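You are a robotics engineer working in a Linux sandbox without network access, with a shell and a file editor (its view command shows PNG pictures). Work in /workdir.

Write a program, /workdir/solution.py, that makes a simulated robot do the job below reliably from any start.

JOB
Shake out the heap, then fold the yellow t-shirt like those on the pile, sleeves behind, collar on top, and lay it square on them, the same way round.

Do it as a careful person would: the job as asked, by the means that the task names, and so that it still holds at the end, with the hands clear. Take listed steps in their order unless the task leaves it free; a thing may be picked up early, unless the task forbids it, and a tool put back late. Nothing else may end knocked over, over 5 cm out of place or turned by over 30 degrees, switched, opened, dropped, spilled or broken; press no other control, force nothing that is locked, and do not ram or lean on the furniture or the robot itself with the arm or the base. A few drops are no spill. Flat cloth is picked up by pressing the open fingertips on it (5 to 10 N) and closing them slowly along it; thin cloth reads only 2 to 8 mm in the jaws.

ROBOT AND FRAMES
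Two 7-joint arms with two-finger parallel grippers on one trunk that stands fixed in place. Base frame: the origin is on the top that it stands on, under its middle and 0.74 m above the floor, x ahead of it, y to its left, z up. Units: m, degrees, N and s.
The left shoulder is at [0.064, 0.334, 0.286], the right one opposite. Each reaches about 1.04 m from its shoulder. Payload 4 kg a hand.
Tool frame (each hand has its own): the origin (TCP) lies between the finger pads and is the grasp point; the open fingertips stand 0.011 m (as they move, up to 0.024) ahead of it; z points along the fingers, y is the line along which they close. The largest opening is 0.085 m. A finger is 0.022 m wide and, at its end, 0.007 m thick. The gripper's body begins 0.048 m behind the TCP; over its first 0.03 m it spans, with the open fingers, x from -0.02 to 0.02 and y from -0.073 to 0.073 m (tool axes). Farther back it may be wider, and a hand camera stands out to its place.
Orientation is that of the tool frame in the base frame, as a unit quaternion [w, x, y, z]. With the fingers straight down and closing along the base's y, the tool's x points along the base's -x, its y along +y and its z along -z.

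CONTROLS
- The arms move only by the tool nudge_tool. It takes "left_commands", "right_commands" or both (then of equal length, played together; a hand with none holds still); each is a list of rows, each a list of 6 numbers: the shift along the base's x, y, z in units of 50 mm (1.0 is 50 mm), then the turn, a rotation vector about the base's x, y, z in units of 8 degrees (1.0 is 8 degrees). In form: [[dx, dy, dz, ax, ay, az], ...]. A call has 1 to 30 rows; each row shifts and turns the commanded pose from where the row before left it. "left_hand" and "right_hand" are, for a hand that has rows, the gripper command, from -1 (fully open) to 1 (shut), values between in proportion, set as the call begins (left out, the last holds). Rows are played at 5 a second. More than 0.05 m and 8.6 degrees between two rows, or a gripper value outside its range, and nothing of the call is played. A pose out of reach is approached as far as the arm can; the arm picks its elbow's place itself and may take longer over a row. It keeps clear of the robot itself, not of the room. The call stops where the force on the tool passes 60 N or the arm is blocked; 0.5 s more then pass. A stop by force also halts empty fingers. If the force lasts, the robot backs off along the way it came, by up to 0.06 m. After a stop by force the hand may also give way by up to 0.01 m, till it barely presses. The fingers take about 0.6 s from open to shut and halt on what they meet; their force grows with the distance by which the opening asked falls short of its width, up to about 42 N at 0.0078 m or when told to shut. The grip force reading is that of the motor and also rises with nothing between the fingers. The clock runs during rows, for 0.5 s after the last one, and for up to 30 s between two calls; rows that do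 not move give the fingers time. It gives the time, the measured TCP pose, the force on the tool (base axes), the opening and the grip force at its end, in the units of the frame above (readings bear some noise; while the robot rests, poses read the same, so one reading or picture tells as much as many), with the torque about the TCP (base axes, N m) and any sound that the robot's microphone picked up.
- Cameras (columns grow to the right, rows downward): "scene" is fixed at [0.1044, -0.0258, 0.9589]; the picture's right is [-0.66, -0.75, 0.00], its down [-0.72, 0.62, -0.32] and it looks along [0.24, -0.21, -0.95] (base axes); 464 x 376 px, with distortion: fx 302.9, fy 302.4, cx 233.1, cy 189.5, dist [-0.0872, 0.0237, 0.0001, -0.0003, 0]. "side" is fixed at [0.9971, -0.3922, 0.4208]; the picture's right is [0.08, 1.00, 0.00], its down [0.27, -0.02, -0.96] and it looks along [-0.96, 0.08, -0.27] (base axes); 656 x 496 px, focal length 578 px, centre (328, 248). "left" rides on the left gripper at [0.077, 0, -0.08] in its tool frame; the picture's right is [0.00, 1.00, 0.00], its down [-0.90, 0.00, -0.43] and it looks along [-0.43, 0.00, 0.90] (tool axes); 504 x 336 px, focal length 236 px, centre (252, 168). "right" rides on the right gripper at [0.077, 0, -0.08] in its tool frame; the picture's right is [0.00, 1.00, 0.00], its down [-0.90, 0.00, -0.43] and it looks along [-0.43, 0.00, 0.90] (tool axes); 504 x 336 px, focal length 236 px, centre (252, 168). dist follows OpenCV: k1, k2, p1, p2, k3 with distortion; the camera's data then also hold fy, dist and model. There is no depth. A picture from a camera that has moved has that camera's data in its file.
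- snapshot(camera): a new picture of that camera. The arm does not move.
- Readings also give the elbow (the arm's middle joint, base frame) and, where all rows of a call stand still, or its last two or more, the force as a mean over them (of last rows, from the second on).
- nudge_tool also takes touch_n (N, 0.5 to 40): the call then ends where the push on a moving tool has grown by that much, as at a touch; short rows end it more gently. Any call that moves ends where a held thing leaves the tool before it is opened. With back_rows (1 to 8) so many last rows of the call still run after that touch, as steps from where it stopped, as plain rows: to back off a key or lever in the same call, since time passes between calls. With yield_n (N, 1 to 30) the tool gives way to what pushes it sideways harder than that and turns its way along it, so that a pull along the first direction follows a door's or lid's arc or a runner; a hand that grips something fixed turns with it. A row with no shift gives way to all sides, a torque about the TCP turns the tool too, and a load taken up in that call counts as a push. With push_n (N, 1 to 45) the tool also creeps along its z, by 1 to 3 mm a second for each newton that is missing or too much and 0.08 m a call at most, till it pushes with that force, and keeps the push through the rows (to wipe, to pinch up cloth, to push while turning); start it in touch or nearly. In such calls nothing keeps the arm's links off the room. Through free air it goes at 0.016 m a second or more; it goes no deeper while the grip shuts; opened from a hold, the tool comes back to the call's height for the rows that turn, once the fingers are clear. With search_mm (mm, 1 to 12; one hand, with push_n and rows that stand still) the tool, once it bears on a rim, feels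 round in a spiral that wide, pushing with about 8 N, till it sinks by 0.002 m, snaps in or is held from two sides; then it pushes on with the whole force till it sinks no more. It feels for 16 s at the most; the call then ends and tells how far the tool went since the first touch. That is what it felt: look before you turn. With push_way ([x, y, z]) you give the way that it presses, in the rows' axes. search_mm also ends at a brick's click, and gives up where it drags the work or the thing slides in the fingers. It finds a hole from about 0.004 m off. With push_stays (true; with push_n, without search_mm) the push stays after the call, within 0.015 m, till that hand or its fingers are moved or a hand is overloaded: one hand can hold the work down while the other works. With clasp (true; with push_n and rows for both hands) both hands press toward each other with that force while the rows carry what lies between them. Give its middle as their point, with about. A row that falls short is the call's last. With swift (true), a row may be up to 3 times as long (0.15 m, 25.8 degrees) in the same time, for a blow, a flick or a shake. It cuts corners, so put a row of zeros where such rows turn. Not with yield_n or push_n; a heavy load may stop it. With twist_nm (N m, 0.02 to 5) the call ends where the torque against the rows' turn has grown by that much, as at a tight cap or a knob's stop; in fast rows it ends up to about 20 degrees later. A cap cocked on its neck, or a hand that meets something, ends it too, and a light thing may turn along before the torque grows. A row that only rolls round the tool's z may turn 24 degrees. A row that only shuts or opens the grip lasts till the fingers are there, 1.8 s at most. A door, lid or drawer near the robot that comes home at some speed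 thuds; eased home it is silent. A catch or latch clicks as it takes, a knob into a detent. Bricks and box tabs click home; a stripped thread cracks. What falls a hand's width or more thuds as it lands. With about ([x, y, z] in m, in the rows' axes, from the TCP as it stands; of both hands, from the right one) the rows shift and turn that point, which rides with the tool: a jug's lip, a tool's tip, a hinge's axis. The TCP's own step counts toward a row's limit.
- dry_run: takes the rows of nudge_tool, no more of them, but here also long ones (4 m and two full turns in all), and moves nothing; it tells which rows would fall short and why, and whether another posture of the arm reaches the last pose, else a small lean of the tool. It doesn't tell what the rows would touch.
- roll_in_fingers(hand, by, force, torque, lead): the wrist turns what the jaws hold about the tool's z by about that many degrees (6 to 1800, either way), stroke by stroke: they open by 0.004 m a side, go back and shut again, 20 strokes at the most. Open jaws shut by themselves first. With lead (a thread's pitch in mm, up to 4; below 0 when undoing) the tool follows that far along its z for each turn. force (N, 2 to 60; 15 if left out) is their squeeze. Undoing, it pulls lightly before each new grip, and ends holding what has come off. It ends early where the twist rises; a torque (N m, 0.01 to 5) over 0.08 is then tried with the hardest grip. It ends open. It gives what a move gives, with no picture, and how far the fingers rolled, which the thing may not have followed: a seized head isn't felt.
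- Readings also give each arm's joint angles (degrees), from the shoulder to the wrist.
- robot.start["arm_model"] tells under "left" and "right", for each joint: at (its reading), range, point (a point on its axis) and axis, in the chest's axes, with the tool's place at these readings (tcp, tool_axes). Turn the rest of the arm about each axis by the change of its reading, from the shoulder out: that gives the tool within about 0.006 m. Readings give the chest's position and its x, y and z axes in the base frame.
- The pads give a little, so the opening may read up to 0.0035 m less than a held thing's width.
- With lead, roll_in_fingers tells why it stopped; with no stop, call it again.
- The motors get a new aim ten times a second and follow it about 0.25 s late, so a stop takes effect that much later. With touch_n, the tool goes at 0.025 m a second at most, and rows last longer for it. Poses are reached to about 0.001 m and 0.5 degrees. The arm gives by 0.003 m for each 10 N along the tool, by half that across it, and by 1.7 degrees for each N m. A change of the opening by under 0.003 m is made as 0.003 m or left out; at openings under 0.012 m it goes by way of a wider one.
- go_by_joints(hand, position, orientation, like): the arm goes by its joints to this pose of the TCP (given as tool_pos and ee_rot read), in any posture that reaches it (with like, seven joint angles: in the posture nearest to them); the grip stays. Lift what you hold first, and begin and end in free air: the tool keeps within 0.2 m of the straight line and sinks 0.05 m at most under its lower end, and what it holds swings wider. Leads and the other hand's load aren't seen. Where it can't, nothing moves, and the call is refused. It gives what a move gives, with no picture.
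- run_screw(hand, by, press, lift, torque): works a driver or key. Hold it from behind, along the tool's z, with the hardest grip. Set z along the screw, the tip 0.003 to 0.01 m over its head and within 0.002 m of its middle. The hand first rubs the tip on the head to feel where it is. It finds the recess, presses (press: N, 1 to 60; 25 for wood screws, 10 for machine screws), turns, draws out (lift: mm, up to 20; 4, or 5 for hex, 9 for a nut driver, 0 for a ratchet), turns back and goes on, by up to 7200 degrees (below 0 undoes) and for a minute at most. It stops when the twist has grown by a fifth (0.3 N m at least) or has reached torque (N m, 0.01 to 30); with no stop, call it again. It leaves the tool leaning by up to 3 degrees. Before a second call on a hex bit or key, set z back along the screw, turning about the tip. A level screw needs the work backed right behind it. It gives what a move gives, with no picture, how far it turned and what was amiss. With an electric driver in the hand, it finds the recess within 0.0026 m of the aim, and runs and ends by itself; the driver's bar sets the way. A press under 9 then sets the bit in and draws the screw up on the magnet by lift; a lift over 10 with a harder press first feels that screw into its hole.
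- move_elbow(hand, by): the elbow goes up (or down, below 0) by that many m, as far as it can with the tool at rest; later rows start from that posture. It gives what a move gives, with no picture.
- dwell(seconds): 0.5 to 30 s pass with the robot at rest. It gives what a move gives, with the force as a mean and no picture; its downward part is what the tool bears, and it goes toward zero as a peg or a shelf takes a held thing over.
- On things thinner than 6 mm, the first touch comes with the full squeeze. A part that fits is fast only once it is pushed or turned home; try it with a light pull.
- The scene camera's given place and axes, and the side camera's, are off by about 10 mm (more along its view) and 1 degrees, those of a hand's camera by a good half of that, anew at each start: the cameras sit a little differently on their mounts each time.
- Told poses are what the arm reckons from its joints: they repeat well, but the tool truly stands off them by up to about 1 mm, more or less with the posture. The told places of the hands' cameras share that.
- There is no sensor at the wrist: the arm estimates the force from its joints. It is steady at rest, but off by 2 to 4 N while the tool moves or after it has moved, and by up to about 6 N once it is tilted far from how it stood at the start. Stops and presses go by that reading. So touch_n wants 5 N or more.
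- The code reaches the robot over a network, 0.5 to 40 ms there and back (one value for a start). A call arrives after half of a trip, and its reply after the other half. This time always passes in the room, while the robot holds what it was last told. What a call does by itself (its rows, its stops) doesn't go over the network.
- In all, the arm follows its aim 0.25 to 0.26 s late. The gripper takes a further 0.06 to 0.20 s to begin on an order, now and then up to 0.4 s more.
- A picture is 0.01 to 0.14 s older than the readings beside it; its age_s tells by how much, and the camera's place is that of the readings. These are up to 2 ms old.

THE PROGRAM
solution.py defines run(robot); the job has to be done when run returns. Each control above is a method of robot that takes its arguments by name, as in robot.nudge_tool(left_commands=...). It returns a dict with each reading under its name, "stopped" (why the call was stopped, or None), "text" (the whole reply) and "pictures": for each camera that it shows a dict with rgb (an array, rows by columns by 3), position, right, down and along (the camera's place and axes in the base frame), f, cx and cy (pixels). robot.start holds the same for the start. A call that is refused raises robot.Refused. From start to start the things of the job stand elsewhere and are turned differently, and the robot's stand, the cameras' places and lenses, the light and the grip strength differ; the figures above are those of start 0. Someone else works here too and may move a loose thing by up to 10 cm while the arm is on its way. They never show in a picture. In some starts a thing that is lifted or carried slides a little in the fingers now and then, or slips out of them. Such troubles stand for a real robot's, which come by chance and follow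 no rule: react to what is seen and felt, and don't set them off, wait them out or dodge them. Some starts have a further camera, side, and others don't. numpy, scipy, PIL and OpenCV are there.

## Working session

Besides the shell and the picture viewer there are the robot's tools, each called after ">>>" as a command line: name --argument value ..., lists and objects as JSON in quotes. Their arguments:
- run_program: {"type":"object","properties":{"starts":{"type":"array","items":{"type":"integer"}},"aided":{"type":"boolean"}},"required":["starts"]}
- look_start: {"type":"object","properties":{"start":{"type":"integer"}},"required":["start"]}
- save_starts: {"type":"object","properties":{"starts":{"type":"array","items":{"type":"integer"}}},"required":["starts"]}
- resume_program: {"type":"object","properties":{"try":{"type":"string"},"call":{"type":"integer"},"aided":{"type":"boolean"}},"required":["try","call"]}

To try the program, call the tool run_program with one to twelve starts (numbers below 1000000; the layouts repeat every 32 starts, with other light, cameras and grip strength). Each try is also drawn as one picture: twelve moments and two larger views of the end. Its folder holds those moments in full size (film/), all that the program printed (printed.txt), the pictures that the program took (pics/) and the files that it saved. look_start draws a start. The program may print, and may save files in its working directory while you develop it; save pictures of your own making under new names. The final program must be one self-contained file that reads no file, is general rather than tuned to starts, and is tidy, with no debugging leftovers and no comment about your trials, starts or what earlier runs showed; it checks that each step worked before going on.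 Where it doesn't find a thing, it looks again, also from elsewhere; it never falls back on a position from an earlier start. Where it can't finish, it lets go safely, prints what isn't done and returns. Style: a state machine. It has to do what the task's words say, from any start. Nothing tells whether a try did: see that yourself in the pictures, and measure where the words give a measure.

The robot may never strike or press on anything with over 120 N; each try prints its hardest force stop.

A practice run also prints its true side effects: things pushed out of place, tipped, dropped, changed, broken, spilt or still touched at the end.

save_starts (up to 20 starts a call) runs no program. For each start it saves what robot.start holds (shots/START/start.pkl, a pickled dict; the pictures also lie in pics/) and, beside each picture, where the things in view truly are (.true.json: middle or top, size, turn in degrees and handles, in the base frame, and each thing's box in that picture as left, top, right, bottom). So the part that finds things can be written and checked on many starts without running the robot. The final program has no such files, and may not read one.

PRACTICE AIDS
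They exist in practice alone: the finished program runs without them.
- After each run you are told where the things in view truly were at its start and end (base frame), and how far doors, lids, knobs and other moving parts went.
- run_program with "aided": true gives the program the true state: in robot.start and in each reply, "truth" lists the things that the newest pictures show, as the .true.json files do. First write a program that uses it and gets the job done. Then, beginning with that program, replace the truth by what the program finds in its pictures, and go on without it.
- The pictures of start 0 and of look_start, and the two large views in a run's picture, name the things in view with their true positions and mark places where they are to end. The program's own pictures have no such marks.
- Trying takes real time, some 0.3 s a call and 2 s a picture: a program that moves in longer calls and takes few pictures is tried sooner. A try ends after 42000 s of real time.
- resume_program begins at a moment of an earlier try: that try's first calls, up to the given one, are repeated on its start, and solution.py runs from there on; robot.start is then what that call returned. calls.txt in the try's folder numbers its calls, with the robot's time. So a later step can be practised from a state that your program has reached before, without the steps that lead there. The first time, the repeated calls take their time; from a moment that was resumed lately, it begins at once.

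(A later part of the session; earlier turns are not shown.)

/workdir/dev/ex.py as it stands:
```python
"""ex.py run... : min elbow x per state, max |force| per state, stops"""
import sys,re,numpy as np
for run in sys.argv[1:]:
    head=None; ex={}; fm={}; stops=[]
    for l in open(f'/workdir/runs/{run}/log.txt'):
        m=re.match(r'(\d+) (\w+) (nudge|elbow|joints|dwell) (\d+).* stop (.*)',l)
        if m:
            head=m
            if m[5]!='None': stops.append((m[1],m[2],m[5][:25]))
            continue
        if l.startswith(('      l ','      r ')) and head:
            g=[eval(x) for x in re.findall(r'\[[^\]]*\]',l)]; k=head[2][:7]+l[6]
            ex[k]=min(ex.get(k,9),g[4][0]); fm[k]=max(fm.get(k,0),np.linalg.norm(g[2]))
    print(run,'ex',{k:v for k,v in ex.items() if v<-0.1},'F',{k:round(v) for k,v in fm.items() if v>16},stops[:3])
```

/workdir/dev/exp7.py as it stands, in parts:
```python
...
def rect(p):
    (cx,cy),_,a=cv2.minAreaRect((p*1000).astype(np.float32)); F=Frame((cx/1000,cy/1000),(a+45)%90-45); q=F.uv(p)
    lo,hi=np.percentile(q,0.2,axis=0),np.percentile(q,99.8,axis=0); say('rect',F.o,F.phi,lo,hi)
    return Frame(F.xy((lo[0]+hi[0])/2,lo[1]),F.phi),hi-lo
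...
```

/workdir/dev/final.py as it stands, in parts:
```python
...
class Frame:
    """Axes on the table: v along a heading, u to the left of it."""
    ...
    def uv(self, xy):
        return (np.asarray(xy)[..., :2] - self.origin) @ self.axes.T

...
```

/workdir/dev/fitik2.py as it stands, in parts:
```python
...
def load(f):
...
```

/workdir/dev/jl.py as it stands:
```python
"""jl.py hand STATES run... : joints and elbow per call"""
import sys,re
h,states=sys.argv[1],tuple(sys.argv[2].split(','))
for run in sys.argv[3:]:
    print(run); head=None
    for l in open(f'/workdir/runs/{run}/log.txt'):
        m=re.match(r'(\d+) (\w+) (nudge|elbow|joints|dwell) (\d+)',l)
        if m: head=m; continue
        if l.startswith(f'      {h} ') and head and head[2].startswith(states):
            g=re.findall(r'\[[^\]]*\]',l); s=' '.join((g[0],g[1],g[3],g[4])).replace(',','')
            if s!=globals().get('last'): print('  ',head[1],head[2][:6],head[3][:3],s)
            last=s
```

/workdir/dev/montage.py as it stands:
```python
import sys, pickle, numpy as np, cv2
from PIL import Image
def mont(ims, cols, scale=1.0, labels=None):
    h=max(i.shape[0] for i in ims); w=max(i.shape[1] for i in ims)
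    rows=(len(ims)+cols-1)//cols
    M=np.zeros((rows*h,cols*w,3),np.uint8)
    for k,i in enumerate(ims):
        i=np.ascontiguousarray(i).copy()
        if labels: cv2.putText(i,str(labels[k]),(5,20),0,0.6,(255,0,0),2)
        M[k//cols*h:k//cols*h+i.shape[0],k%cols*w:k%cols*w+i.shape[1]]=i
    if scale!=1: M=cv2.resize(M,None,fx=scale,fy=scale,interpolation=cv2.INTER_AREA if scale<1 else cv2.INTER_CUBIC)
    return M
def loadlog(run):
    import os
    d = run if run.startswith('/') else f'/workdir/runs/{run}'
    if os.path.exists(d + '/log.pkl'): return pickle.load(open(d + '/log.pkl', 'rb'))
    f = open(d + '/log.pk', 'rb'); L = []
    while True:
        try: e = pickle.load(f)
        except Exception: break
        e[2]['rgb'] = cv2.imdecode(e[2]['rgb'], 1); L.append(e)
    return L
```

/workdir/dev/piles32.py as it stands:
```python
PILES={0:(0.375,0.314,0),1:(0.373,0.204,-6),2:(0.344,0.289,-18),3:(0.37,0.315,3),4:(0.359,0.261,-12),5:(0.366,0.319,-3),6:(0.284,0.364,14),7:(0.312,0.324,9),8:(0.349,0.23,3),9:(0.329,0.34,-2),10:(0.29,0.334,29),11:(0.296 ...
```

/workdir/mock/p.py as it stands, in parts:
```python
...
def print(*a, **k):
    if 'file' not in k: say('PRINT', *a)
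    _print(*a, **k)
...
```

```bash
cd /workdir; for r in 106:LAND 122:TURN_OVER 123:FOLD_HALF 127:FOLD_HALF; do f=runs/025_start${r%:*}/log.txt; echo "== $r"; n=$(grep -n -m1 "^PRINT ${r#*:}" $f | cut -d: -f1); sed -n "$((n-20)),$((n))p" $f | grep -v "snap\|_misses ok" | cut -c1-250; done; python3 dev/ex.py $(ls runs | grep ^025_)
```

```text
== 106:LAND
134 LAND nudge 12  t 212.7 real 3719 stop None
      l [0.21, 0.385, 0.507] [118, 17, -11] 0.0045 [-1.9, -0.7, -1.7] [-127, 39, -154, 84, 16, 110, -139] e [-0.11, 0.53, 0.62]
      r [0.289, 0.241, 0.514] [119, -25, 37] 0.0032 [0.3, -0.4, -2.3] [45, 32, -4, 37, -41, 95, 61] e [0.22, -0.18, 0.64]
STATE LAND t 212.7 face_up False span 0.306 grabs 2
135 LAND nudge 1  t 213.4 real 3730 stop None
      l [0.229, 0.395, 0.499] [118, 20, -10] 0.0045 [-0.8, -0.6, 0.2] [-127, 40, -154, 86, 19, 106, -138] e [-0.12, 0.53, 0.61]
      r [0.305, 0.251, 0.521] [119, -28, 43] 0.0032 [-2.3, 1.2, -2.1] [40, 33, -6, 40, -46, 92, 65] e [0.24, -0.18, 0.64]
136 LAND dwell 0  t 214.9 real 3751 stop None
      l [0.229, 0.395, 0.499] [118, 20, -10] 0.0045 [-1.0, -0.8, 0.3] [-127, 40, -154, 87, 19, 106, -138] e [-0.12, 0.53, 0.61]
      r [0.306, 0.25, 0.52] [118, -28, 43] 0.0032 [-2.8, 1.9, -2.2] [40, 33, -6, 40, -46, 92, 65] e [0.24, -0.18, 0.64]
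   > moved None
138 LAND nudge 12  t 218.2 real 3798 stop None
      l [0.388, 0.481, 0.283] [119, 11, -14] 0.0045 [-0.3, 0.1, -0.1] [-95, 48, -105, 100, 34, 80, -131] e [0.02, 0.64, 0.57]
      r [0.455, 0.331, 0.316] [118, -27, 43] 0.0032 [-0.2, 2.2, 0.1] [40, 70, -4, 1, -46, 96, 67] e [0.37, -0.08, 0.43]
   > _misses SHORT 0.042 at 11 of 12
139 LAND nudge 2  t 219.4 real 3815 stop None
      l [0.395, 0.486, 0.275] [119, 10, -15] 0.0045 [-1.0, -1.6, -0.7] [-93, 49, -103, 99, 35, 81, -130] e [0.03, 0.64, 0.57]
      r [0.46, 0.334, 0.308] [118, -27, 43] 0.0032 [0.2, 1.9, -2.5] [40, 71, -4, 1, -46, 95, 68] e [0.37, -0.08, 0.42]
   > _misses SHORT 0.033 at 11 of 12
PRINT LAND: a hand did not get where it was sent.
== 122:TURN_OVER
      l [0.436, 0.052, 0.002] [-34, 0, 0] 0.0024 [-1.7, -0.9, 7.6] [176, -66, 111, 104, 70, 66, -57] e [0.44, 0.34, 0.46]
      r [0.497, -0.247, 0.003] [56, 0, 0] 0.0027 [-2.2, 3.0, 7.9] [0, 42, -15, 106, 18, 33, 30] e [0.34, -0.33, 0.6]
187 TAKE_HEM nudge 8  t 296.0 real 4565 stop None
      l [0.495, 0.059, 0.497] [-89, 35, 0] 0.0024 [-0.5, 0.1, 1.1] [174, -33, 76, 71, 71, 106, 18] e [0.28, 0.34, 0.64]
      r [0.494, -0.249, 0.497] [90, 35, -1] 0.0027 [0.5, 2.5, 1.2] [-20, -7, -32, 84, 4, 69, 77] e [0.0, -0.32, 0.7]
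188 TAKE_HEM nudge 4  t 298.2 real 4587 stop None
      l [0.496, 0.059, 0.496] [-89, 35, 0] 0.0024 [-2.0, 0.8, 1.0] [172, -30, 81, 71, 67, 102, 19] e [0.26, 0.35, 0.65]
      r [0.494, -0.249, 0.496] [90, 35, -1] 0.0027 [-1.9, 2.8, -0.1] [-19, -7, -31, 84, 4, 68, 77] e [0.01, -0.32, 0.7]
STATE TURN_OVER t 298.2 face_up True span 0.306 grabs 3
189 TURN_OVER nudge 15  t 299.6 real 4602 stop None
      l [0.44, 0.073, 0.491] [-77, 31, 6] 0.0024 [-0.5, -0.9, 2.2] [175, -20, 93, 71, 54, 103, 9] e [0.2, 0.33, 0.68]
      r [0.517, -0.175, 0.486] [117, 27, 13] 0.0027 [-2.3, 2.4, -1.3] [-15, 3, -31, 75, -4, 73, 100] e [0.08, -0.34, 0.71]
   > _misses SHORT 0.545 at 1 of 15
190 TURN_OVER nudge 30  t 300.5 real 4609 stop None
      l [0.437, 0.074, 0.491] [-76, 31, 7] 0.0024 [-2.2, -1.8, 1.8] [176, -19, 96, 71, 52, 102, 10] e [0.19, 0.33, 0.69]
      r [0.517, -0.175, 0.486] [117, 27, 13] 0.0027 [-2.4, 2.8, -1.4] [-15, 3, -31, 75, -4, 73, 100] e [0.07, -0.34, 0.71]
191 TURN_OVER nudge 12  t 303.4 real 4638 stop None
      l [0.396, -0.095, 0.321] [-86, 23, -31] 0.0024 [-0.3, 1.6, 1.0] [164, -29, 87, 108, 58, 45, -14] e [0.25, 0.38, 0.66]
      r [0.468, -0.337, 0.311] [140, 15, -9] 0.0027 [-1.2, 2.5, 1.2] [-18, 4, -27, 101, 14, 63, 126] e [0.08, -0.34, 0.71]
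   > _misses SHORT 0.383 at 1 of 15
PRINT TURN_OVER: a hand did not get where it was sent.
== 123:FOLD_HALF
   > hem_on_pile (array([0.012, 0.001, 0.202]), 'slant', np.float64(-0.0089))
STATE FOLD_HALF t 238.0 face_up False span 0.306 grabs 2
139 FOLD_HALF elbow 0  t 241.5 real 3911 stop None
      l [0.456, 0.419, 0.267] [86, -1, -18] 0.004 [2.0, 1.1, -0.9] [138, -21, 160, 88, -9, 80, -60] e [0.18, 0.42, 0.68]
      r [0.444, 0.256, 0.286] [86, -2, 24] 0.0032 [-1.8, 1.1, 3.5] [38, 45, -27, 48, 3, 71, 30] e [0.29, -0.15, 0.59]
140 FOLD_HALF nudge 12  t 245.3 real 3980 stop None
      l [0.233, 0.434, 0.064] [68, -4, -3] 0.004 [1.3, 0.3, 1.7] [123, -18, 155, 143, 17, 27, -50] e [0.14, 0.43, 0.69]
      r [0.203, 0.272, 0.068] [110, -3, 16] 0.0032 [-0.5, 2.8, 3.0] [59, 47, -23, 85, 16, 37, 25] e [0.22, -0.07, 0.58]
141 FOLD_HALF nudge 1 left_hand=0.2 right_hand=0.2 t 246.5 real 4000 stop None
      l [0.233, 0.434, 0.064] [68, -4, -3] 0.034 [0.1, 0.3, 0.7] [123, -18, 155, 143, 17, 27, -50] e [0.14, 0.43, 0.69]
      r [0.203, 0.271, 0.067] [110, -3, 16] 0.0343 [-0.9, 2.6, 3.4] [59, 47, -23, 85, 16, 37, 24] e [0.22, -0.07, 0.58]
142 FOLD_HALF nudge 7  t 247.7 real 4019 stop None
      l [0.172, 0.44, 0.061] [68, -16, -2] 0.034 [1.5, 0.6, -1.7] [124, -22, 155, 144, 28, 35, -62] e [0.16, 0.45, 0.68]
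      r [0.167, 0.276, 0.065] [110, -3, 16] 0.0343 [-0.7, 0.6, 3.4] [64, 46, -22, 86, 16, 35, 21] e [0.2, -0.06, 0.58]
   > _misses SHORT 0.237 at 2 of 7
143 FOLD_HALF nudge 13  t 248.5 real 4031 stop None
      l [0.172, 0.439, 0.083] [68, -13, -2] 0.034 [1.1, 0.2, -2.0] [116, -15, 150, 144, 22, 38, -53] e [0.12, 0.42, 0.69]
      r [0.166, 0.276, 0.064] [110, -3, 16] 0.0343 [-0.7, 0.6, 3.4] [63, 46, -22, 86, 16, 35, 21] e [0.2, -0.06, 0.58]
   > _misses SHORT 0.220 at 2 of 7
PRINT FOLD_HALF: a hand did not get where it was sent.
== 127:FOLD_HALF
   > hem_on_pile (array([ 0.011, -0.002,  0.215]), 'slant', np.float64(-0.0103))
STATE FOLD_HALF t 900.9 face_up False span 0.306 grabs 2
567 FOLD_HALF elbow 0  t 902.9 real 9901 stop None
      l [0.474, 0.305, 0.266] [71, -5, -17] 0.0043 [2.0, 0.0, -0.1] [144, -24, 144, 88, -3, 79, -68] e [0.2, 0.42, 0.67]
      r [0.42, 0.15, 0.287] [71, 4, 24] 0.0032 [2.2, -1.5, 1.1] [36, 26, -15, 78, -7, 56, 25] e [0.21, -0.23, 0.66]
568 FOLD_HALF nudge 12  t 905.8 real 9937 stop None
      l [0.26, 0.379, 0.064] [53, -5, -2] 0.0049 [1.0, -1.5, 1.4] [138, -18, 153, 143, 18, 28, -54] e [0.17, 0.4, 0.69]
      r [0.188, 0.231, 0.068] [94, 2, 17] 0.0032 [2.9, -0.2, 1.9] [69, 39, -10, 97, 8, 28, 12] e [0.16, -0.08, 0.61]
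569 FOLD_HALF nudge 1 left_hand=0.2 right_hand=0.2 t 906.9 real 9951 stop None
      l [0.26, 0.379, 0.065] [53, -5, -2] 0.0335 [0.6, -0.4, -1.3] [138, -18, 153, 142, 18, 28, -54] e [0.17, 0.4, 0.69]
      r [0.188, 0.231, 0.068] [95, 1, 16] 0.034 [2.2, -0.2, 1.9] [69, 39, -10, 97, 8, 28, 13] e [0.16, -0.08, 0.61]
570 FOLD_HALF nudge 7  t 910.6 real 9989 stop None
      l [0.204, 0.399, 0.105] [53, -11, 1] 0.0335 [-0.2, -0.2, 1.2] [98, -46, 82, 143, 46, 67, -103] e [0.11, 0.62, 0.59]
      r [0.133, 0.249, 0.068] [95, 1, 16] 0.0343 [1.9, 0.4, 0.3] [78, 40, -7, 95, 8, 29, 6] e [0.12, -0.07, 0.61]
   > _misses SHORT 0.231 at 3 of 7
571 FOLD_HALF nudge 13  t 911.4 real 9990 stop None
      l [0.204, 0.399, 0.116] [53, -9, 0] 0.0335 [0.6, -1.5, -0.8] [93, -45, 77, 143, 43, 68, -101] e [0.09, 0.62, 0.59]
      r [0.133, 0.25, 0.086] [94, 1, 16] 0.0343 [3.9, -1.2, 0.2] [77, 38, -8, 94, 7, 32, 6] e [0.12, -0.08, 0.62]
   > _misses SHORT 0.218 at 3 of 7
PRINT FOLD_HALF: a hand did not get where it was sent.
025_start102 ex {'CALIBRAl': -0.12, 'LANDl': -0.12} F {} []
025_start106 ex {'CALIBRAl': -0.13, 'LANDl': -0.13} F {} [('216', 'PICK_UP', 'stopped in row 11 (left h')]
025_start112 ex {'CALIBRAl': -0.12, 'LANDl': -0.12} F {} []
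025_start116 ex {'CALIBRAl': -0.12} F {} []
025_start117 ex {'CALIBRAl': -0.13} F {} []
025_start121 ex {'CALIBRAl': -0.12} F {} []
025_start122 ex {'CALIBRAl': -0.12} F {} [('93', 'PICK_UP', 'stopped in row 11 (left h'), ('106', 'PICK_UP', 'stopped in row 11 (left h'), ('118', 'PICK_UP', 'stopped in row 11 (left h')]
025_start123 ex {'CALIBRAl': -0.13} F {} []
025_start124 ex {'CALIBRAl': -0.12} F {} [('133', 'PICK_UP', 'stopped in row 11 (left h')]
025_start125 ex {'CALIBRAl': -0.12} F {} []
025_start126 ex {'CALIBRAl': -0.13, 'LANDl': -0.11} F {} [('243', 'PICK_UP', 'stopped in row 7 (left ha')]
025_start127 ex {'CALIBRAl': -0.12, 'LANDl': -0.12} F {} [('168', 'PICK_UP', 'stopped in row 7 (left ha'), ('318', 'PICK_UP', 'stopped in row 11 (left h'), ('432', 'PICK_UP', 'stopped in row 11 (left h')]
```

```bash
cd /workdir; python3 dev/jl.py l CAL,SUR,PICK,REG,LAY,TAKE_T,TAKE_H,TURN,DRAPE,FOLD_L,FOLD_R 025_start124 | awk '$1<112' | cut -c1-130 | tail -52; sed -n 140,145p runs/025_start123/calls.txt | cut -c1-400; ls runs/025_start123 runs/025_start123/pics | head -20
```

```text
   22 PICK_U nud [0.44 -0.001 0.579] [-90 0 -88] [-46 60 -113 97 -3 33 56] [0.3 0.6 0.5]
   23 PICK_U nud [0.442 0.001 0.578] [-90 0 -88] [-46 61 -113 97 -2 33 55] [0.3 0.6 0.5]
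   24 REGRAS nud [0.439 0.0 0.591] [-90 0 -88] [-46 59 -114 95 -2 34 54] [0.3 0.6 0.5]
   26 REGRAS nud [0.44 -0.0 0.63] [-90 0 -88] [-45 56 -115 90 -3 38 52] [0.29 0.59 0.52]
   32 REGRAS nud [0.44 -0.0 0.63] [-90 0 -88] [-45 56 -115 90 -3 38 52] [0.29 0.59 0.53]
   34 REGRAS nud [0.44 -0.0 0.63] [-90 0 -88] [-45 56 -115 90 -3 38 52] [0.29 0.59 0.52]
   35 REGRAS nud [0.44 -0.0 0.63] [-90 0 -88] [-45 56 -115 90 -3 38 52] [0.29 0.59 0.53]
   36 REGRAS nud [0.44 0.108 0.601] [-90 0 -88] [-57 64 -118 91 -3 49 54] [0.25 0.65 0.48]
   37 REGRAS nud [0.44 0.178 0.57] [-90 0 -88] [-63 70 -119 91 -2 57 56] [0.22 0.69 0.44]
   38 REGRAS nud [0.44 0.169 0.28] [-90 0 -98] [-66 108 -96 111 15 48 81] [0.21 0.7 0.16]
   40 REGRAS dwe [0.44 0.17 0.281] [-90 0 -98] [-66 108 -96 111 15 47 81] [0.21 0.7 0.16]
   48 REGRAS nud [0.51 0.17 0.294] [-90 0 -98] [-58 106 -100 97 14 53 81] [0.27 0.68 0.18]
   50 REGRAS nud [0.37 0.17 0.265] [-89 1 -98] [-75 110 -92 123 18 44 81] [0.15 0.72 0.14]
   52 REGRAS nud [0.391 -0.026 0.33] [-91 -1 -100] [-41 102 -95 127 19 6 76] [0.36 0.61 0.2]
   53 REGRAS nud [0.391 -0.026 0.33] [-91 -1 -100] [-41 102 -95 127 20 6 76] [0.37 0.61 0.21]
   54 REGRAS nud [0.541 0.136 0.47] [-90 20 -20] [-35 28 -88 67 28 80 48] [0.21 0.45 0.66]
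   55 LAY_OU nud [0.54 0.136 0.471] [-90 20 -20] [-35 28 -88 68 28 80 48] [0.21 0.45 0.66]
   56 LAY_OU nud [0.215 0.135 0.059] [-90 -22 -20] [-28 53 -68 134 35 35 27] [0.35 0.5 0.54]
   57 LAY_OU nud [0.216 0.135 0.059] [-90 -22 -20] [-28 53 -68 134 35 35 26] [0.35 0.49 0.54]
   65 TAKE_T nud [0.539 0.066 0.47] [-90 20 -20] [-20 30 -85 63 36 83 38] [0.25 0.41 0.65]
   66 LAY_OU nud [0.54 0.067 0.47] [-90 20 -20] [-20 30 -85 63 36 82 38] [0.25 0.41 0.65]
   67 LAY_OU nud [0.16 0.067 0.06] [-90 -30 -20] [-14 60 -69 132 37 33 12] [0.41 0.42 0.5]
   68 LAY_OU nud [0.16 0.067 0.06] [-90 -30 -20] [-14 60 -69 132 37 33 12] [0.41 0.43 0.5]
   72 TAKE_H nud [0.465 0.045 0.08] [-40 0 0] [9 47 -46 92 38 58 -26] [0.36 0.29 0.58]
   75 TAKE_H nud [0.465 0.046 0.002] [-40 0 0] [11 54 -41 95 44 49 -30] [0.39 0.27 0.54]
   76 TAKE_H nud [0.467 0.034 -0.0] [-40 0 0] [12 54 -41 93 44 50 -30] [0.39 0.27 0.53]
   77 TAKE_H nud [0.467 0.033 0.002] [-40 0 0] [12 54 -40 93 44 50 -30] [0.39 0.26 0.54]
   78 TAKE_H nud [0.494 0.059 0.496] [-90 35 0] [4 16 -64 68 46 88 30] [0.17 0.33 0.69]
   79 TAKE_H nud [0.495 0.059 0.496] [-90 35 0] [4 16 -64 68 46 88 30] [0.17 0.33 0.69]
   80 DRAPE nud [0.14 0.055 0.019] [-135 -33 0] [5 69 -68 119 42 52 39] [0.45 0.3 0.44]
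   81 DRAPE nud [0.14 0.054 0.019] [-135 -33 0] [5 69 -68 118 42 52 39] [0.45 0.3 0.44]
   82 DRAPE nud [0.155 0.067 0.12] [-135 -33 0] [-2 61 -81 115 31 65 42] [0.42 0.35 0.5]
   83 DRAPE nud [0.3 0.25 0.336] [0 11 0] [-92 24 -138 110 24 81 -50] [0.04 0.49 0.67]
   84 DRAPE joi [0.3 0.25 0.336] [0 11 0] [46 -17 14 111 10 77 -34] [-0.02 0.42 0.69]
   87 FOLD_L nud [0.141 0.078 0.07] [0 -15 -1] [60 22 5 132 -24 37 -35] [0.14 0.19 0.68]
   88 FOLD_L nud [0.141 0.079 0.006] [0 -15 0] [56 34 -1 134 -31 24 -27] [0.2 0.14 0.64]
   89 FOLD_L nud [0.14 0.078 0.003] [0 -15 0] [56 34 -1 134 -31 23 -27] [0.2 0.14 0.63]
   90 FOLD_L nud [0.141 0.077 0.004] [0 -15 0] [55 34 -1 134 -31 23 -27] [0.2 0.14 0.63]
   91 FOLD_L nud [0.141 -0.037 0.015] [1 -16 35] [80 60 13 77 -13 84 -64] [0.13 -0.03 0.5]
   92 FOLD_L nud [0.142 -0.037 0.015] [1 -16 35] [80 59 13 77 -13 84 -64] [0.13 -0.03 0.5]
   93 FOLD_L nud [0.142 -0.069 0.121] [0 -15 35] [80 53 13 67 -12 99 -67] [0.12 -0.0 0.54]
   94 FOLD_L nud [0.301 0.248 0.336] [0 11 0] [68 -20 27 112 17 79 -44] [0.01 0.46 0.68]
   96 FOLD_R nud [0.14 -0.251 0.07] [0 -27 0] [75 56 14 63 -38 77 -52] [0.16 -0.01 0.52]
   97 FOLD_R nud [0.14 -0.252 0.008] [0 -27 0] [75 62 14 64 -40 72 -48] [0.16 -0.03 0.48]
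   98 FOLD_R nud [0.139 -0.252 0.005] [0 -27 0] [75 62 14 65 -40 72 -48] [0.16 -0.03 0.48]
   99 FOLD_R nud [0.139 -0.252 0.006] [0 -27 0] [75 62 14 65 -40 72 -48] [0.16 -0.03 0.48]
   100 FOLD_R nud [0.14 -0.144 0.015] [0 -12 -35] [22 68 -64 130 -49 -33 2] [0.42 0.2 0.45]
   101 FOLD_R nud [0.14 -0.144 0.015] [0 -12 -35] [21 68 -64 130 -50 -33 3] [0.42 0.2 0.45]
   102 FOLD_R nud [0.139 -0.114 0.12] [1 -12 -35] [16 41 -64 132 -75 -12 14] [0.32 0.26 0.61]
   103 FOLD_R nud [0.3 0.249 0.336] [0 11 0] [-48 44 -136 110 -139 -102 92] [0.24 0.56 0.59]
   104 FOLD_R elb [0.3 0.249 0.336] [0 11 0] [-131 17 -160 111 -168 -76 149] [-0.03 0.41 0.69]
   105 FOLD_R joi [0.3 0.249 0.336] [0 11 0] [47 -18 14 112 -169 -76 145] [-0.02 0.43 0.69]
140 245.3 s nudge_tool
141 246.5 s nudge_tool
142 247.7 s nudge_tool
143 248.5 s nudge_tool
144 250.1 s dwell
145 253.1 s nudge_tool
runs/025_start123:
calls.txt
film
film.png
log.pk
log.txt
pics
printed.txt
solution.py

runs/025_start123/pics:
000_left.json
000_left.png
000_right.json
000_right.png
000_scene.json
000_scene.png
000_side.json
000_side.png
003_left.json
```

```bash
cd /workdir; cat > dev/js.py <<'E'
import sys,re,os,numpy as np,collections
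rows=[]
for run in sorted(os.listdir('/workdir/runs')):
    if not re.match(sys.argv[1],run) or run=='025_start124': continue
    head=None
    for l in open(f'/workdir/runs/{run}/log.txt'):
        m=re.match(r'(\d+) (\w+) (nudge|elbow|joints|dwell) (\d+)',l)
        if m: head=m; continue
        if l.startswith(('      l ','      r ')) and head:
            g=[eval(x) for x in re.findall(r'\[[^\]]*\]',l)]; rows.append((run,int(head[1]),head[2],head[3],l[6],g[0],g[1],g[3]))
D=collections.defaultdict(list)
for r in rows: D[r[2],r[4]].append(r[7])
for k,v in D.items():
    v=np.array(v); print('%-15s %s'%k,' '.join('%4d..%-4d'%(a,b) for a,b in zip(v.min(0),v.max(0))))
import pickle; pickle.dump(rows,open('/tmp/rows.pkl','wb'))
E
python3 dev/js.py '0(17|24|25)_'; python3 - <<'E'
import pickle
R=pickle.load(open('/tmp/rows.pkl','rb'))
L=[r for r in R if r[4]=='l' and r[2]=='FOLD_RIGHT' and r[3]=='nudge']
for a,b,c in zip(L,L[1:],L[2:]):
    if abs(b[5][2]-0.12)<0.01 and a[5][2]<0.03: print(b[0],a[7],b[7],c[7])
E
```

```text
CALIBRATE       l  -94..52    -35..47    -81..26     36..121   -30..24     60..102   -93..144 
CALIBRATE       r  -30..139   -37..26    -17..106    77..117   -16..36     59..91   -156..72  
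SURVEY          l  -52..168   -65..36    -40..170   109..137   -27..39     74..106  -122..48  
SURVEY          r   25..154   -16..22    -16..98     70..101   -16..20     44..102   -49..16  
PICK_UP         l  -53..160   -57..65   -119..142    56..138   -88..50     21..92    -84..110 
PICK_UP         r  -62..-49    58..68    -55..-25    78..80    -50..-31    87..101   116..132 
REGRASP         l  -76..161  -104..116  -127..153    19..136   -95..40     -3..118   -54..171 
REGRASP         r  -73..37      6..107  -101..4      58..129   -89..15     -9..108   -45..172 
LAY_OUT         l  -37..166   -59..63    -92..127    62..137   -42..47     26..84     -9..112 
LAY_OUT         r  -62..46      6..48    -68..33     63..136   -34..26     39..100   -39..130 
TAKE_TIPS       l  -30..160   -52..60    -89..115    62..136   -40..41     27..84    -17..112 
TAKE_TIPS       r  -62..43      6..50    -69..31     64..144   -34..41     21..100   -37..89  
TAKE_HEM        l  -16..176   -66..69    -72..115    48..136   -37..71     26..106   -57..103 
TAKE_HEM        r  -40..109   -25..46    -45..52     69..133   -20..48     15..100  -124..83  
DRAPE           l -161..46    -23..71   -163..16    103..120   -29..44     40..84    -48..115 
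DRAPE           r  -33..157   -72..51    -64..111    70..141   -34..55     32..100   -42..156 
FOLD_LEFT       l -147..80    -67..63   -174..34     64..136   -57..32     17..107   -89..10  
FOLD_LEFT       r  -32..58      6..61    -50..24     56..118   -51..12     18..101   -52..41  
FOLD_RIGHT      l -163..102   -37..66   -164..58     58..135  -116..61    -34..94   -126..39  
FOLD_RIGHT      r   -7..56      6..69    -14..25     40..117   -12..15     25..112   -45..12  
FOLD_HALF       l  -94..151   -65..66   -116..164    68..144   -31..65    -10..88   -143..70  
FOLD_HALF       r   24..105     6..71    -35..37      2..143   -40..21     20..95   -168..102 
STACK           l   -8..76    -12..58      8..61     69..144   -41..8      30..91   -118..-32 
STACK           r  -48..48     14..58    -67..-32    36..121    -4..30     17..86      3..67  
INSPECT         l -135..161   -66..41   -156..162   104..138   -19..37     72..102  -125..42  
INSPECT         r    3..81      6..24    -40..58     69..99     -5..9      42..100   -40..18  
TURN_OVER       l  -30..176   -29..41    -42..96     71..132   -31..58     -3..103   -20..12  
TURN_OVER       r  -18..77      3..62    -34..51     67..101    -4..41     63..99    -34..141 
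RECOVER         l -138..175   -66..97   -172..163    77..144   -89..65     26..113  -144..123 
RECOVER         r  -65..77      4..71   -103..21      1..101   -78..16     32..110   -37..139 
DRAW_IN         l  -38..22    -22..-8    -30..17    104..113   -12..7      72..77    -22..21  
DRAW_IN         r   65..106    14..34     17..50    130..142   -46..-16    13..36   -138..-95 
TAKE_SHOULDERS  l -146..83    -68..57   -172..46     67..113   -67..23     46..93   -166..21  
TAKE_SHOULDERS  r  -62..162   -29..55    -91..125    60..106   -21..35     39..113   -68..80  
LAND            l -138..128   -60..59   -172..112    74..103   -36..46     76..114  -146..-45 
LAND            r   14..65     20..74    -70..6       1..80    -55..29     53..100   -15..71  
017_start12 [22, 62, -57, 129, -47, -20, 3] [21, 33, -49, 130, -56, 6, 1] [10, -6, -11, 104, 3, 72, -22]
017_start13 [34, 53, -43, 130, -13, -20, -43] [23, 34, -52, 132, -17, -3, -47] [-34, -20, -27, 111, -11, 77, 9]
017_start15 [24, 59, -52, 128, -37, -16, -8] [20, 34, -50, 130, -44, 5, -11] [3, -14, -22, 109, -1, 75, -24]
017_start23 [30, 55, -45, 130, -15, -19, -37] [21, 34, -53, 132, -20, -1, -41] [-34, -19, -12, 112, -9, 76, 23]
024_start39 [40, 50, -35, 130, 5, -19, -63] [25, 34, -50, 131, 3, -3, -68] [-83, 39, -138, 112, 35, 92, -57]
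024_start40 [22, 63, -58, 129, -45, -24, 0] [20, 34, -51, 130, -57, 3, -1] [11, -12, -10, 108, 2, 74, -22]
024_start42 [33, 55, -44, 131, -16, -21, -39] [23, 34, -52, 132, -20, -2, -43] [-35, -20, -19, 112, -10, 77, 18]
024_start42 [36, 54, -42, 131, -13, -23, -44] [25, 33, -52, 133, -17, -5, -48] [-37, -21, -21, 112, -10, 77, 19]
024_start42 [37, 51, -36, 130, 8, -18, -62] [21, 34, -53, 131, 6, -1, -67] [-84, 40, -138, 112, 36, 93, -56]
024_start46 [31, 55, -45, 132, -16, -22, -38] [20, 34, -54, 134, -21, -4, -42] [-36, -19, -25, 110, -10, 77, 12]
024_start48 [30, 54, -44, 131, -13, -20, -40] [20, 34, -53, 133, -17, -2, -44] [-32, -21, -30, 111, -12, 77, 4]
024_start49 [32, 55, -44, 129, -14, -18, -39] [22, 34, -52, 131, -19, -1, -43] [-32, -21, -26, 112, -11, 77, 9]
024_start53 [32, 55, -45, 130, -15, -20, -38] [22, 34, -52, 132, -20, -2, -42] [-32, -22, -29, 111, -12, 77, 5]
024_start56 [32, 54, -44, 131, -13, -19, -40] [21, 34, -53, 132, -18, -1, -44] [-32, -21, -26, 112, -12, 77, 8]
025_start102 [30, 56, -48, 131, -22, -22, -31] [22, 34, -53, 133, -28, -3, -35] [-30, -18, -11, 112, -8, 76, 21]
025_start106 [32, 54, -43, 131, -10, -19, -42] [21, 34, -53, 132, -14, -2, -47] [-38, -20, -21, 112, -11, 77, 19]
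025_start106 [27, 59, -51, 131, -30, -21, -19] [19, 35, -54, 132, -37, 0, -22] [-19, -19, -10, 112, -5, 76, 10]
025_start112 [32, 53, -43, 131, -11, -20, -43] [20, 34, -53, 133, -14, -2, -47] [-30, -21, -29, 111, -10, 77, 2]
025_start116 [96, 52, 47, 133, -116, 64, 39] [102, 31, 56, 135, -95, 53, 25] [102, 26, 58, 132, -87, 51, 18]
025_start117 [34, 52, -39, 131, -1, -20, -53] [21, 34, -53, 133, -4, -2, -57] [-31, -22, -29, 111, -12, 77, 5]
025_start121 [26, 57, -48, 128, -24, -15, -21] [18, 35, -52, 129, -30, 5, -26] [-17, -8, -30, 104, -2, 72, -13]
025_start122 [24, 65, -61, 132, -42, -34, -10] [18, 38, -61, 134, -60, -11, -6] [9, -18, 2, 112, 2, 75, -7]
025_start123 [38, 49, -32, 132, 15, -22, -71] [20, 33, -52, 134, 15, -3, -77] [-85, 41, -138, 112, 36, 94, -54]
025_start125 [30, 56, -46, 132, -17, -23, -37] [21, 34, -53, 133, -23, -2, -41] [-34, -9, -35, 104, -6, 73, 0]
025_start126 [53, 44, -13, 132, 40, -27, -103] [28, 30, -43, 133, 61, -6, -126] [-23, -14, -16, 109, -6, 74, 8]
025_start126 [23, 63, -58, 130, -43, -27, -6] [20, 35, -55, 132, -56, -2, -5] [0, -14, 0, 110, 0, 73, 0]
025_start127 [34, 53, -42, 130, -10, -19, -44] [22, 34, -52, 132, -13, -2, -48] [-30, -21, -26, 111, -11, 77, 6]
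025_start127 [30, 56, -46, 129, -21, -19, -31] [21, 35, -52, 131, -26, -1, -35] [-22, -20, -23, 112, -7, 76, 1]
```

```bash
cd /workdir; cat > dev/fh.py <<'E'
import sys,re,os,numpy as np; sys.path.insert(0,'/workdir/dev')
import final as F; from piles32 import PILES
for run in sys.argv[1:]:
    t=PILES[int(run.split('start')[1])%32]; fr=F.Frame(t[:2],t[2]); head=None; out=[]; hem=sl=rect=None
    for l in open(f'/workdir/runs/{run}/log.txt'):
        if 'hem_on_pile' in l: hem=re.findall(r'\[[^\]]*\]',l)[0]
        if 'shoulder_line' in l: sl=re.findall(r'\[[^\]]*\]',l)[0]
        if '> rectangle' in l: rect=re.findall(r'\[[^\]]*\]',l)
        if l.startswith('STATE FOLD_HALF'): print('\n',run,'hem',hem,'sh',sl,'pile v %.3f'%fr.uv(np.array(eval(rect[0])))[1],rect[1],end='\n    ')
        m=re.match(r'(\d+) (\w+) (nudge|elbow|joints|dwell) (\d+)',l)
        if m: head=m; continue
        if l.startswith(('      l ','      r ')) and head and head[2]=='FOLD_HALF' and head[3]=='nudge' and head[4]!='1':
            g=[eval(x) for x in re.findall(r'\[[^\]]*\]',l)]; o=float(re.search(r'\] ([\d.]+) \[',l)[1]); uv=fr.uv(np.array(g[0]))
            print('%s v%.3f z%.3f lv%.0f o%.1f'%(l[6],uv[1],g[0][2],np.array(g[1][1:])@fr.axes[1],o*1000),end=' | ')
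E
python3 dev/fh.py $(ls runs | grep -E "^02[45]_" | grep -v 124); echo; python3 dev/endv.py $(ls runs | grep -E "^024_" | grep -v 48)
```

```text
 024_start39 hem [0.009, 0.013, 0.203] sh [0.509, -0.072] pile v 0.001 [0.205, 0.23 ]
    l v-0.078 z0.067 lv-10 o4.1 | r v-0.067 z0.065 lv-4 o4.1 | l v-0.138 z0.152 lv-11 o34.0 | r v-0.130 z0.150 lv-5 o34.0 | 
 024_start40 hem [0.003, 0.001, 0.17 ] sh [0.519, -0.099] pile v 0.001 [0.204, 0.228]
    l v-0.068 z0.065 lv-4 o3.6 | r v-0.075 z0.066 lv-4 o3.6 | l v-0.129 z0.151 lv-4 o33.5 | r v-0.136 z0.152 lv-4 o33.5 | 
 024_start42 hem [ 0.011, -0.   ,  0.206] sh [0.516, -0.097] pile v 0.001 [0.206, 0.23 ]
    l v-0.069 z0.066 lv-20 o3.2 | r v-0.077 z0.067 lv-4 o3.6 | l v-0.097 z0.150 lv-13 o34.0 | r v-0.106 z0.152 lv-4 o34.4 | 
 024_start46 hem [ 0.005, -0.005,  0.203] sh [0.52, -0.061] pile v -0.000 [0.204, 0.228]
    l v-0.062 z0.064 lv-4 o3.7 | r v-0.084 z0.069 lv-4 o3.7 | l v-0.123 z0.149 lv-4 o34.5 | r v-0.144 z0.153 lv-4 o33.6 | 
 024_start48 hem [-0.001, -0.011,  0.191] sh [0.514, -0.069] pile v 0.002 [0.203, 0.228]
    l v-0.075 z0.066 lv-8 o3.2 | r v-0.067 z0.065 lv-4 o4.8 | l v-0.135 z0.152 lv-3 o34.1 | r v-0.127 z0.150 lv-4 o34.1 | 
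 024_start49 hem [0.009, 0.003, 0.21 ] sh [0.522, -0.095] pile v 0.002 [0.202, 0.224]
    l v-0.066 z0.067 lv-10 o3.8 | r v-0.072 z0.066 lv-3 o2.6 | l v-0.125 z0.151 lv-7 o33.9 | r v-0.134 z0.151 lv-3 o34.6 | 
 024_start53 hem [ 0.002, -0.003,  0.2  ] sh [0.508, -0.081] pile v 0.001 [0.203, 0.228]
    l v-0.076 z0.068 lv-16 o3.1 | r v-0.068 z0.066 lv-4 o3.5 | l v-0.120 z0.152 lv-13 o34.3 | r v-0.112 z0.151 lv-4 o33.5 | 
 024_start56 hem [0.005, 0.005, 0.192] sh [0.53, -0.09] pile v 0.001 [0.202, 0.225]
    l v-0.061 z0.065 lv-4 o4.4 | r v-0.081 z0.067 lv-3 o3.6 | l v-0.119 z0.149 lv-4 o34.5 | r v-0.141 z0.152 lv-3 o33.5 | 
 025_start102 hem [0.003, 0.002, 0.172] sh [0.516, -0.073] pile v 0.001 [0.204, 0.227]
    l v-0.068 z0.066 lv-13 o3.7 | r v-0.073 z0.066 lv-4 o3.7 | l v0.023 z0.242 lv-4 o34.4 | r v0.018 z0.241 lv-4 o34.4 | 
 025_start106 hem [ 0.011, -0.005,  0.199] sh [0.518, -0.096] pile v -0.000 [0.204, 0.227]
    l v-0.060 z0.064 lv-19 o5.1 | r v-0.084 z0.067 lv-4 o3.5 | l v0.031 z0.238 lv-4 o33.9 | r v0.008 z0.242 lv-4 o33.6 | 
 025_start112 hem [ 0.009, -0.001,  0.195] sh [0.526, -0.079] pile v 0.001 [0.203, 0.228]
    l v-0.075 z0.065 lv-8 o3.6 | r v-0.069 z0.066 lv-4 o4.0 | l v0.018 z0.242 lv-3 o34.4 | r v0.023 z0.240 lv-4 o34.0 | 
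 025_start116 hem [0.003, 0.003, 0.18 ] sh [0.516, -0.066] pile v 0.000 [0.203, 0.226]
    l v-0.063 z0.065 lv-13 o4.4 | r v-0.079 z0.067 lv-4 o4.0 | l v0.028 z0.239 lv-5 o34.4 | r v0.014 z0.243 lv-4 o34.0 | 
 025_start117 hem [ 0.009, -0.001,  0.184] sh [0.516, -0.09] pile v 0.001 [0.202, 0.226]
    l v-0.065 z0.064 lv-16 o4.3 | r v-0.077 z0.067 lv-4 o3.1 | l v0.026 z0.240 lv-4 o34.3 | r v0.016 z0.241 lv-4 o33.9 | 
 025_start121 hem [0.011, 0.005, 0.172] sh [0.514, -0.114] pile v 0.001 [0.201, 0.225]
    l v-0.076 z0.067 lv-5 o4.4 | r v-0.064 z0.065 lv-4 o3.2 | l v0.015 z0.242 lv-4 o34.4 | r v0.027 z0.240 lv-4 o34.4 | 
 025_start122 hem [ 0.012, -0.01 ,  0.206] sh [0.519, -0.052] pile v 0.001 [0.203, 0.226]
    l v-0.067 z0.065 lv-5 o4.4 | r v-0.074 z0.067 lv-4 o3.1 | l v0.024 z0.240 lv-5 o34.3 | r v0.017 z0.241 lv-4 o34.3 | 
 025_start123 hem [0.012, 0.001, 0.202] sh [0.52, -0.073] pile v -0.000 [0.201, 0.228]
    l v-0.064 z0.064 lv-4 o4.0 | r v-0.080 z0.068 lv-4 o3.2 | l v-0.126 z0.061 lv-16 o34.0 | r v-0.116 z0.065 lv-4 o34.3 | l v-0.126 z0.083 lv-13 o34.0 | r v-0.117 z0.064 lv-4 o34.3 | 
 025_start125 hem [ 0.008, -0.002,  0.197] sh [0.522, -0.078] pile v -0.001 [0.202, 0.225]
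    l v-0.066 z0.064 lv-4 o3.5 | r v-0.078 z0.067 lv-4 o3.1 | l v0.025 z0.242 lv-4 o34.3 | r v0.013 z0.242 lv-4 o34.3 | 
 025_start126 hem [ 0.005, -0.002,  0.225] sh [0.524, -0.073] pile v 0.001 [0.204, 0.227]
    l v-0.064 z0.063 lv-4 o3.4 | r v-0.080 z0.067 lv-3 o4.2 | l v0.029 z0.240 lv-4 o33.4 | r v0.014 z0.243 lv-3 o33.8 | 
 025_start126 hem [0.01 , 0.005, 0.201] sh [0.522, -0.085] pile v 0.000 [0.204, 0.229]
    l v-0.067 z0.066 lv-4 o4.9 | r v-0.078 z0.067 lv-3 o5.3 | l v0.026 z0.241 lv-5 o33.4 | r v0.016 z0.241 lv-5 o33.8 | 
 025_start127 hem [-0.008,  0.001,  0.209] sh [0.518, -0.096] pile v 0.001 [0.204, 0.229]
    l v-0.077 z0.067 lv-7 o3.5 | r v-0.067 z0.066 lv-4 o4.1 | l v-0.138 z0.108 lv-12 o34.3 | r v-0.127 z0.092 lv-4 o34.0 | l v0.017 z0.242 lv-4 o34.3 | r v0.026 z0.241 lv-5 o34.0 | 
 025_start127 hem [ 0.011, -0.002,  0.215] sh [0.516, -0.09] pile v 0.001 [0.203, 0.228]
    l v-0.062 z0.064 lv-4 o4.9 | r v-0.082 z0.068 lv-4 o3.2 | l v-0.121 z0.105 lv-11 o33.5 | r v-0.140 z0.068 lv-4 o34.3 | l v-0.121 z0.116 lv-9 o33.5 | r v-0.140 z0.086 lv-4 o34.3 | 
024_start39 edges off (near,far,right,left) [ 0.004  0.    -0.003  0.006] size [0.224 0.241] turn 0.3
024_start40 edges off (near,far,right,left) [0.007 0.004 0.    0.001] size [0.216 0.24 ] turn -3.0
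024_start42 edges off (near,far,right,left) [ 0.018  0.001 -0.002  0.005] size [0.221 0.225] turn -1.5
024_start46 edges off (near,far,right,left) [ 0.008 -0.014 -0.006  0.003] size [0.224 0.222] turn -0.4
024_start49 edges off (near,far,right,left) [ 0.01  -0.003 -0.007  0.01 ] size [0.229 0.233] turn -2.5
024_start53 edges off (near,far,right,left) [ 0.003 -0.007 -0.005  0.004] size [0.226 0.232] turn -1.0
024_start56 edges off (near,far,right,left) [ 0.005 -0.005  0.005  0.004] size [0.214 0.233] turn -1.7
```

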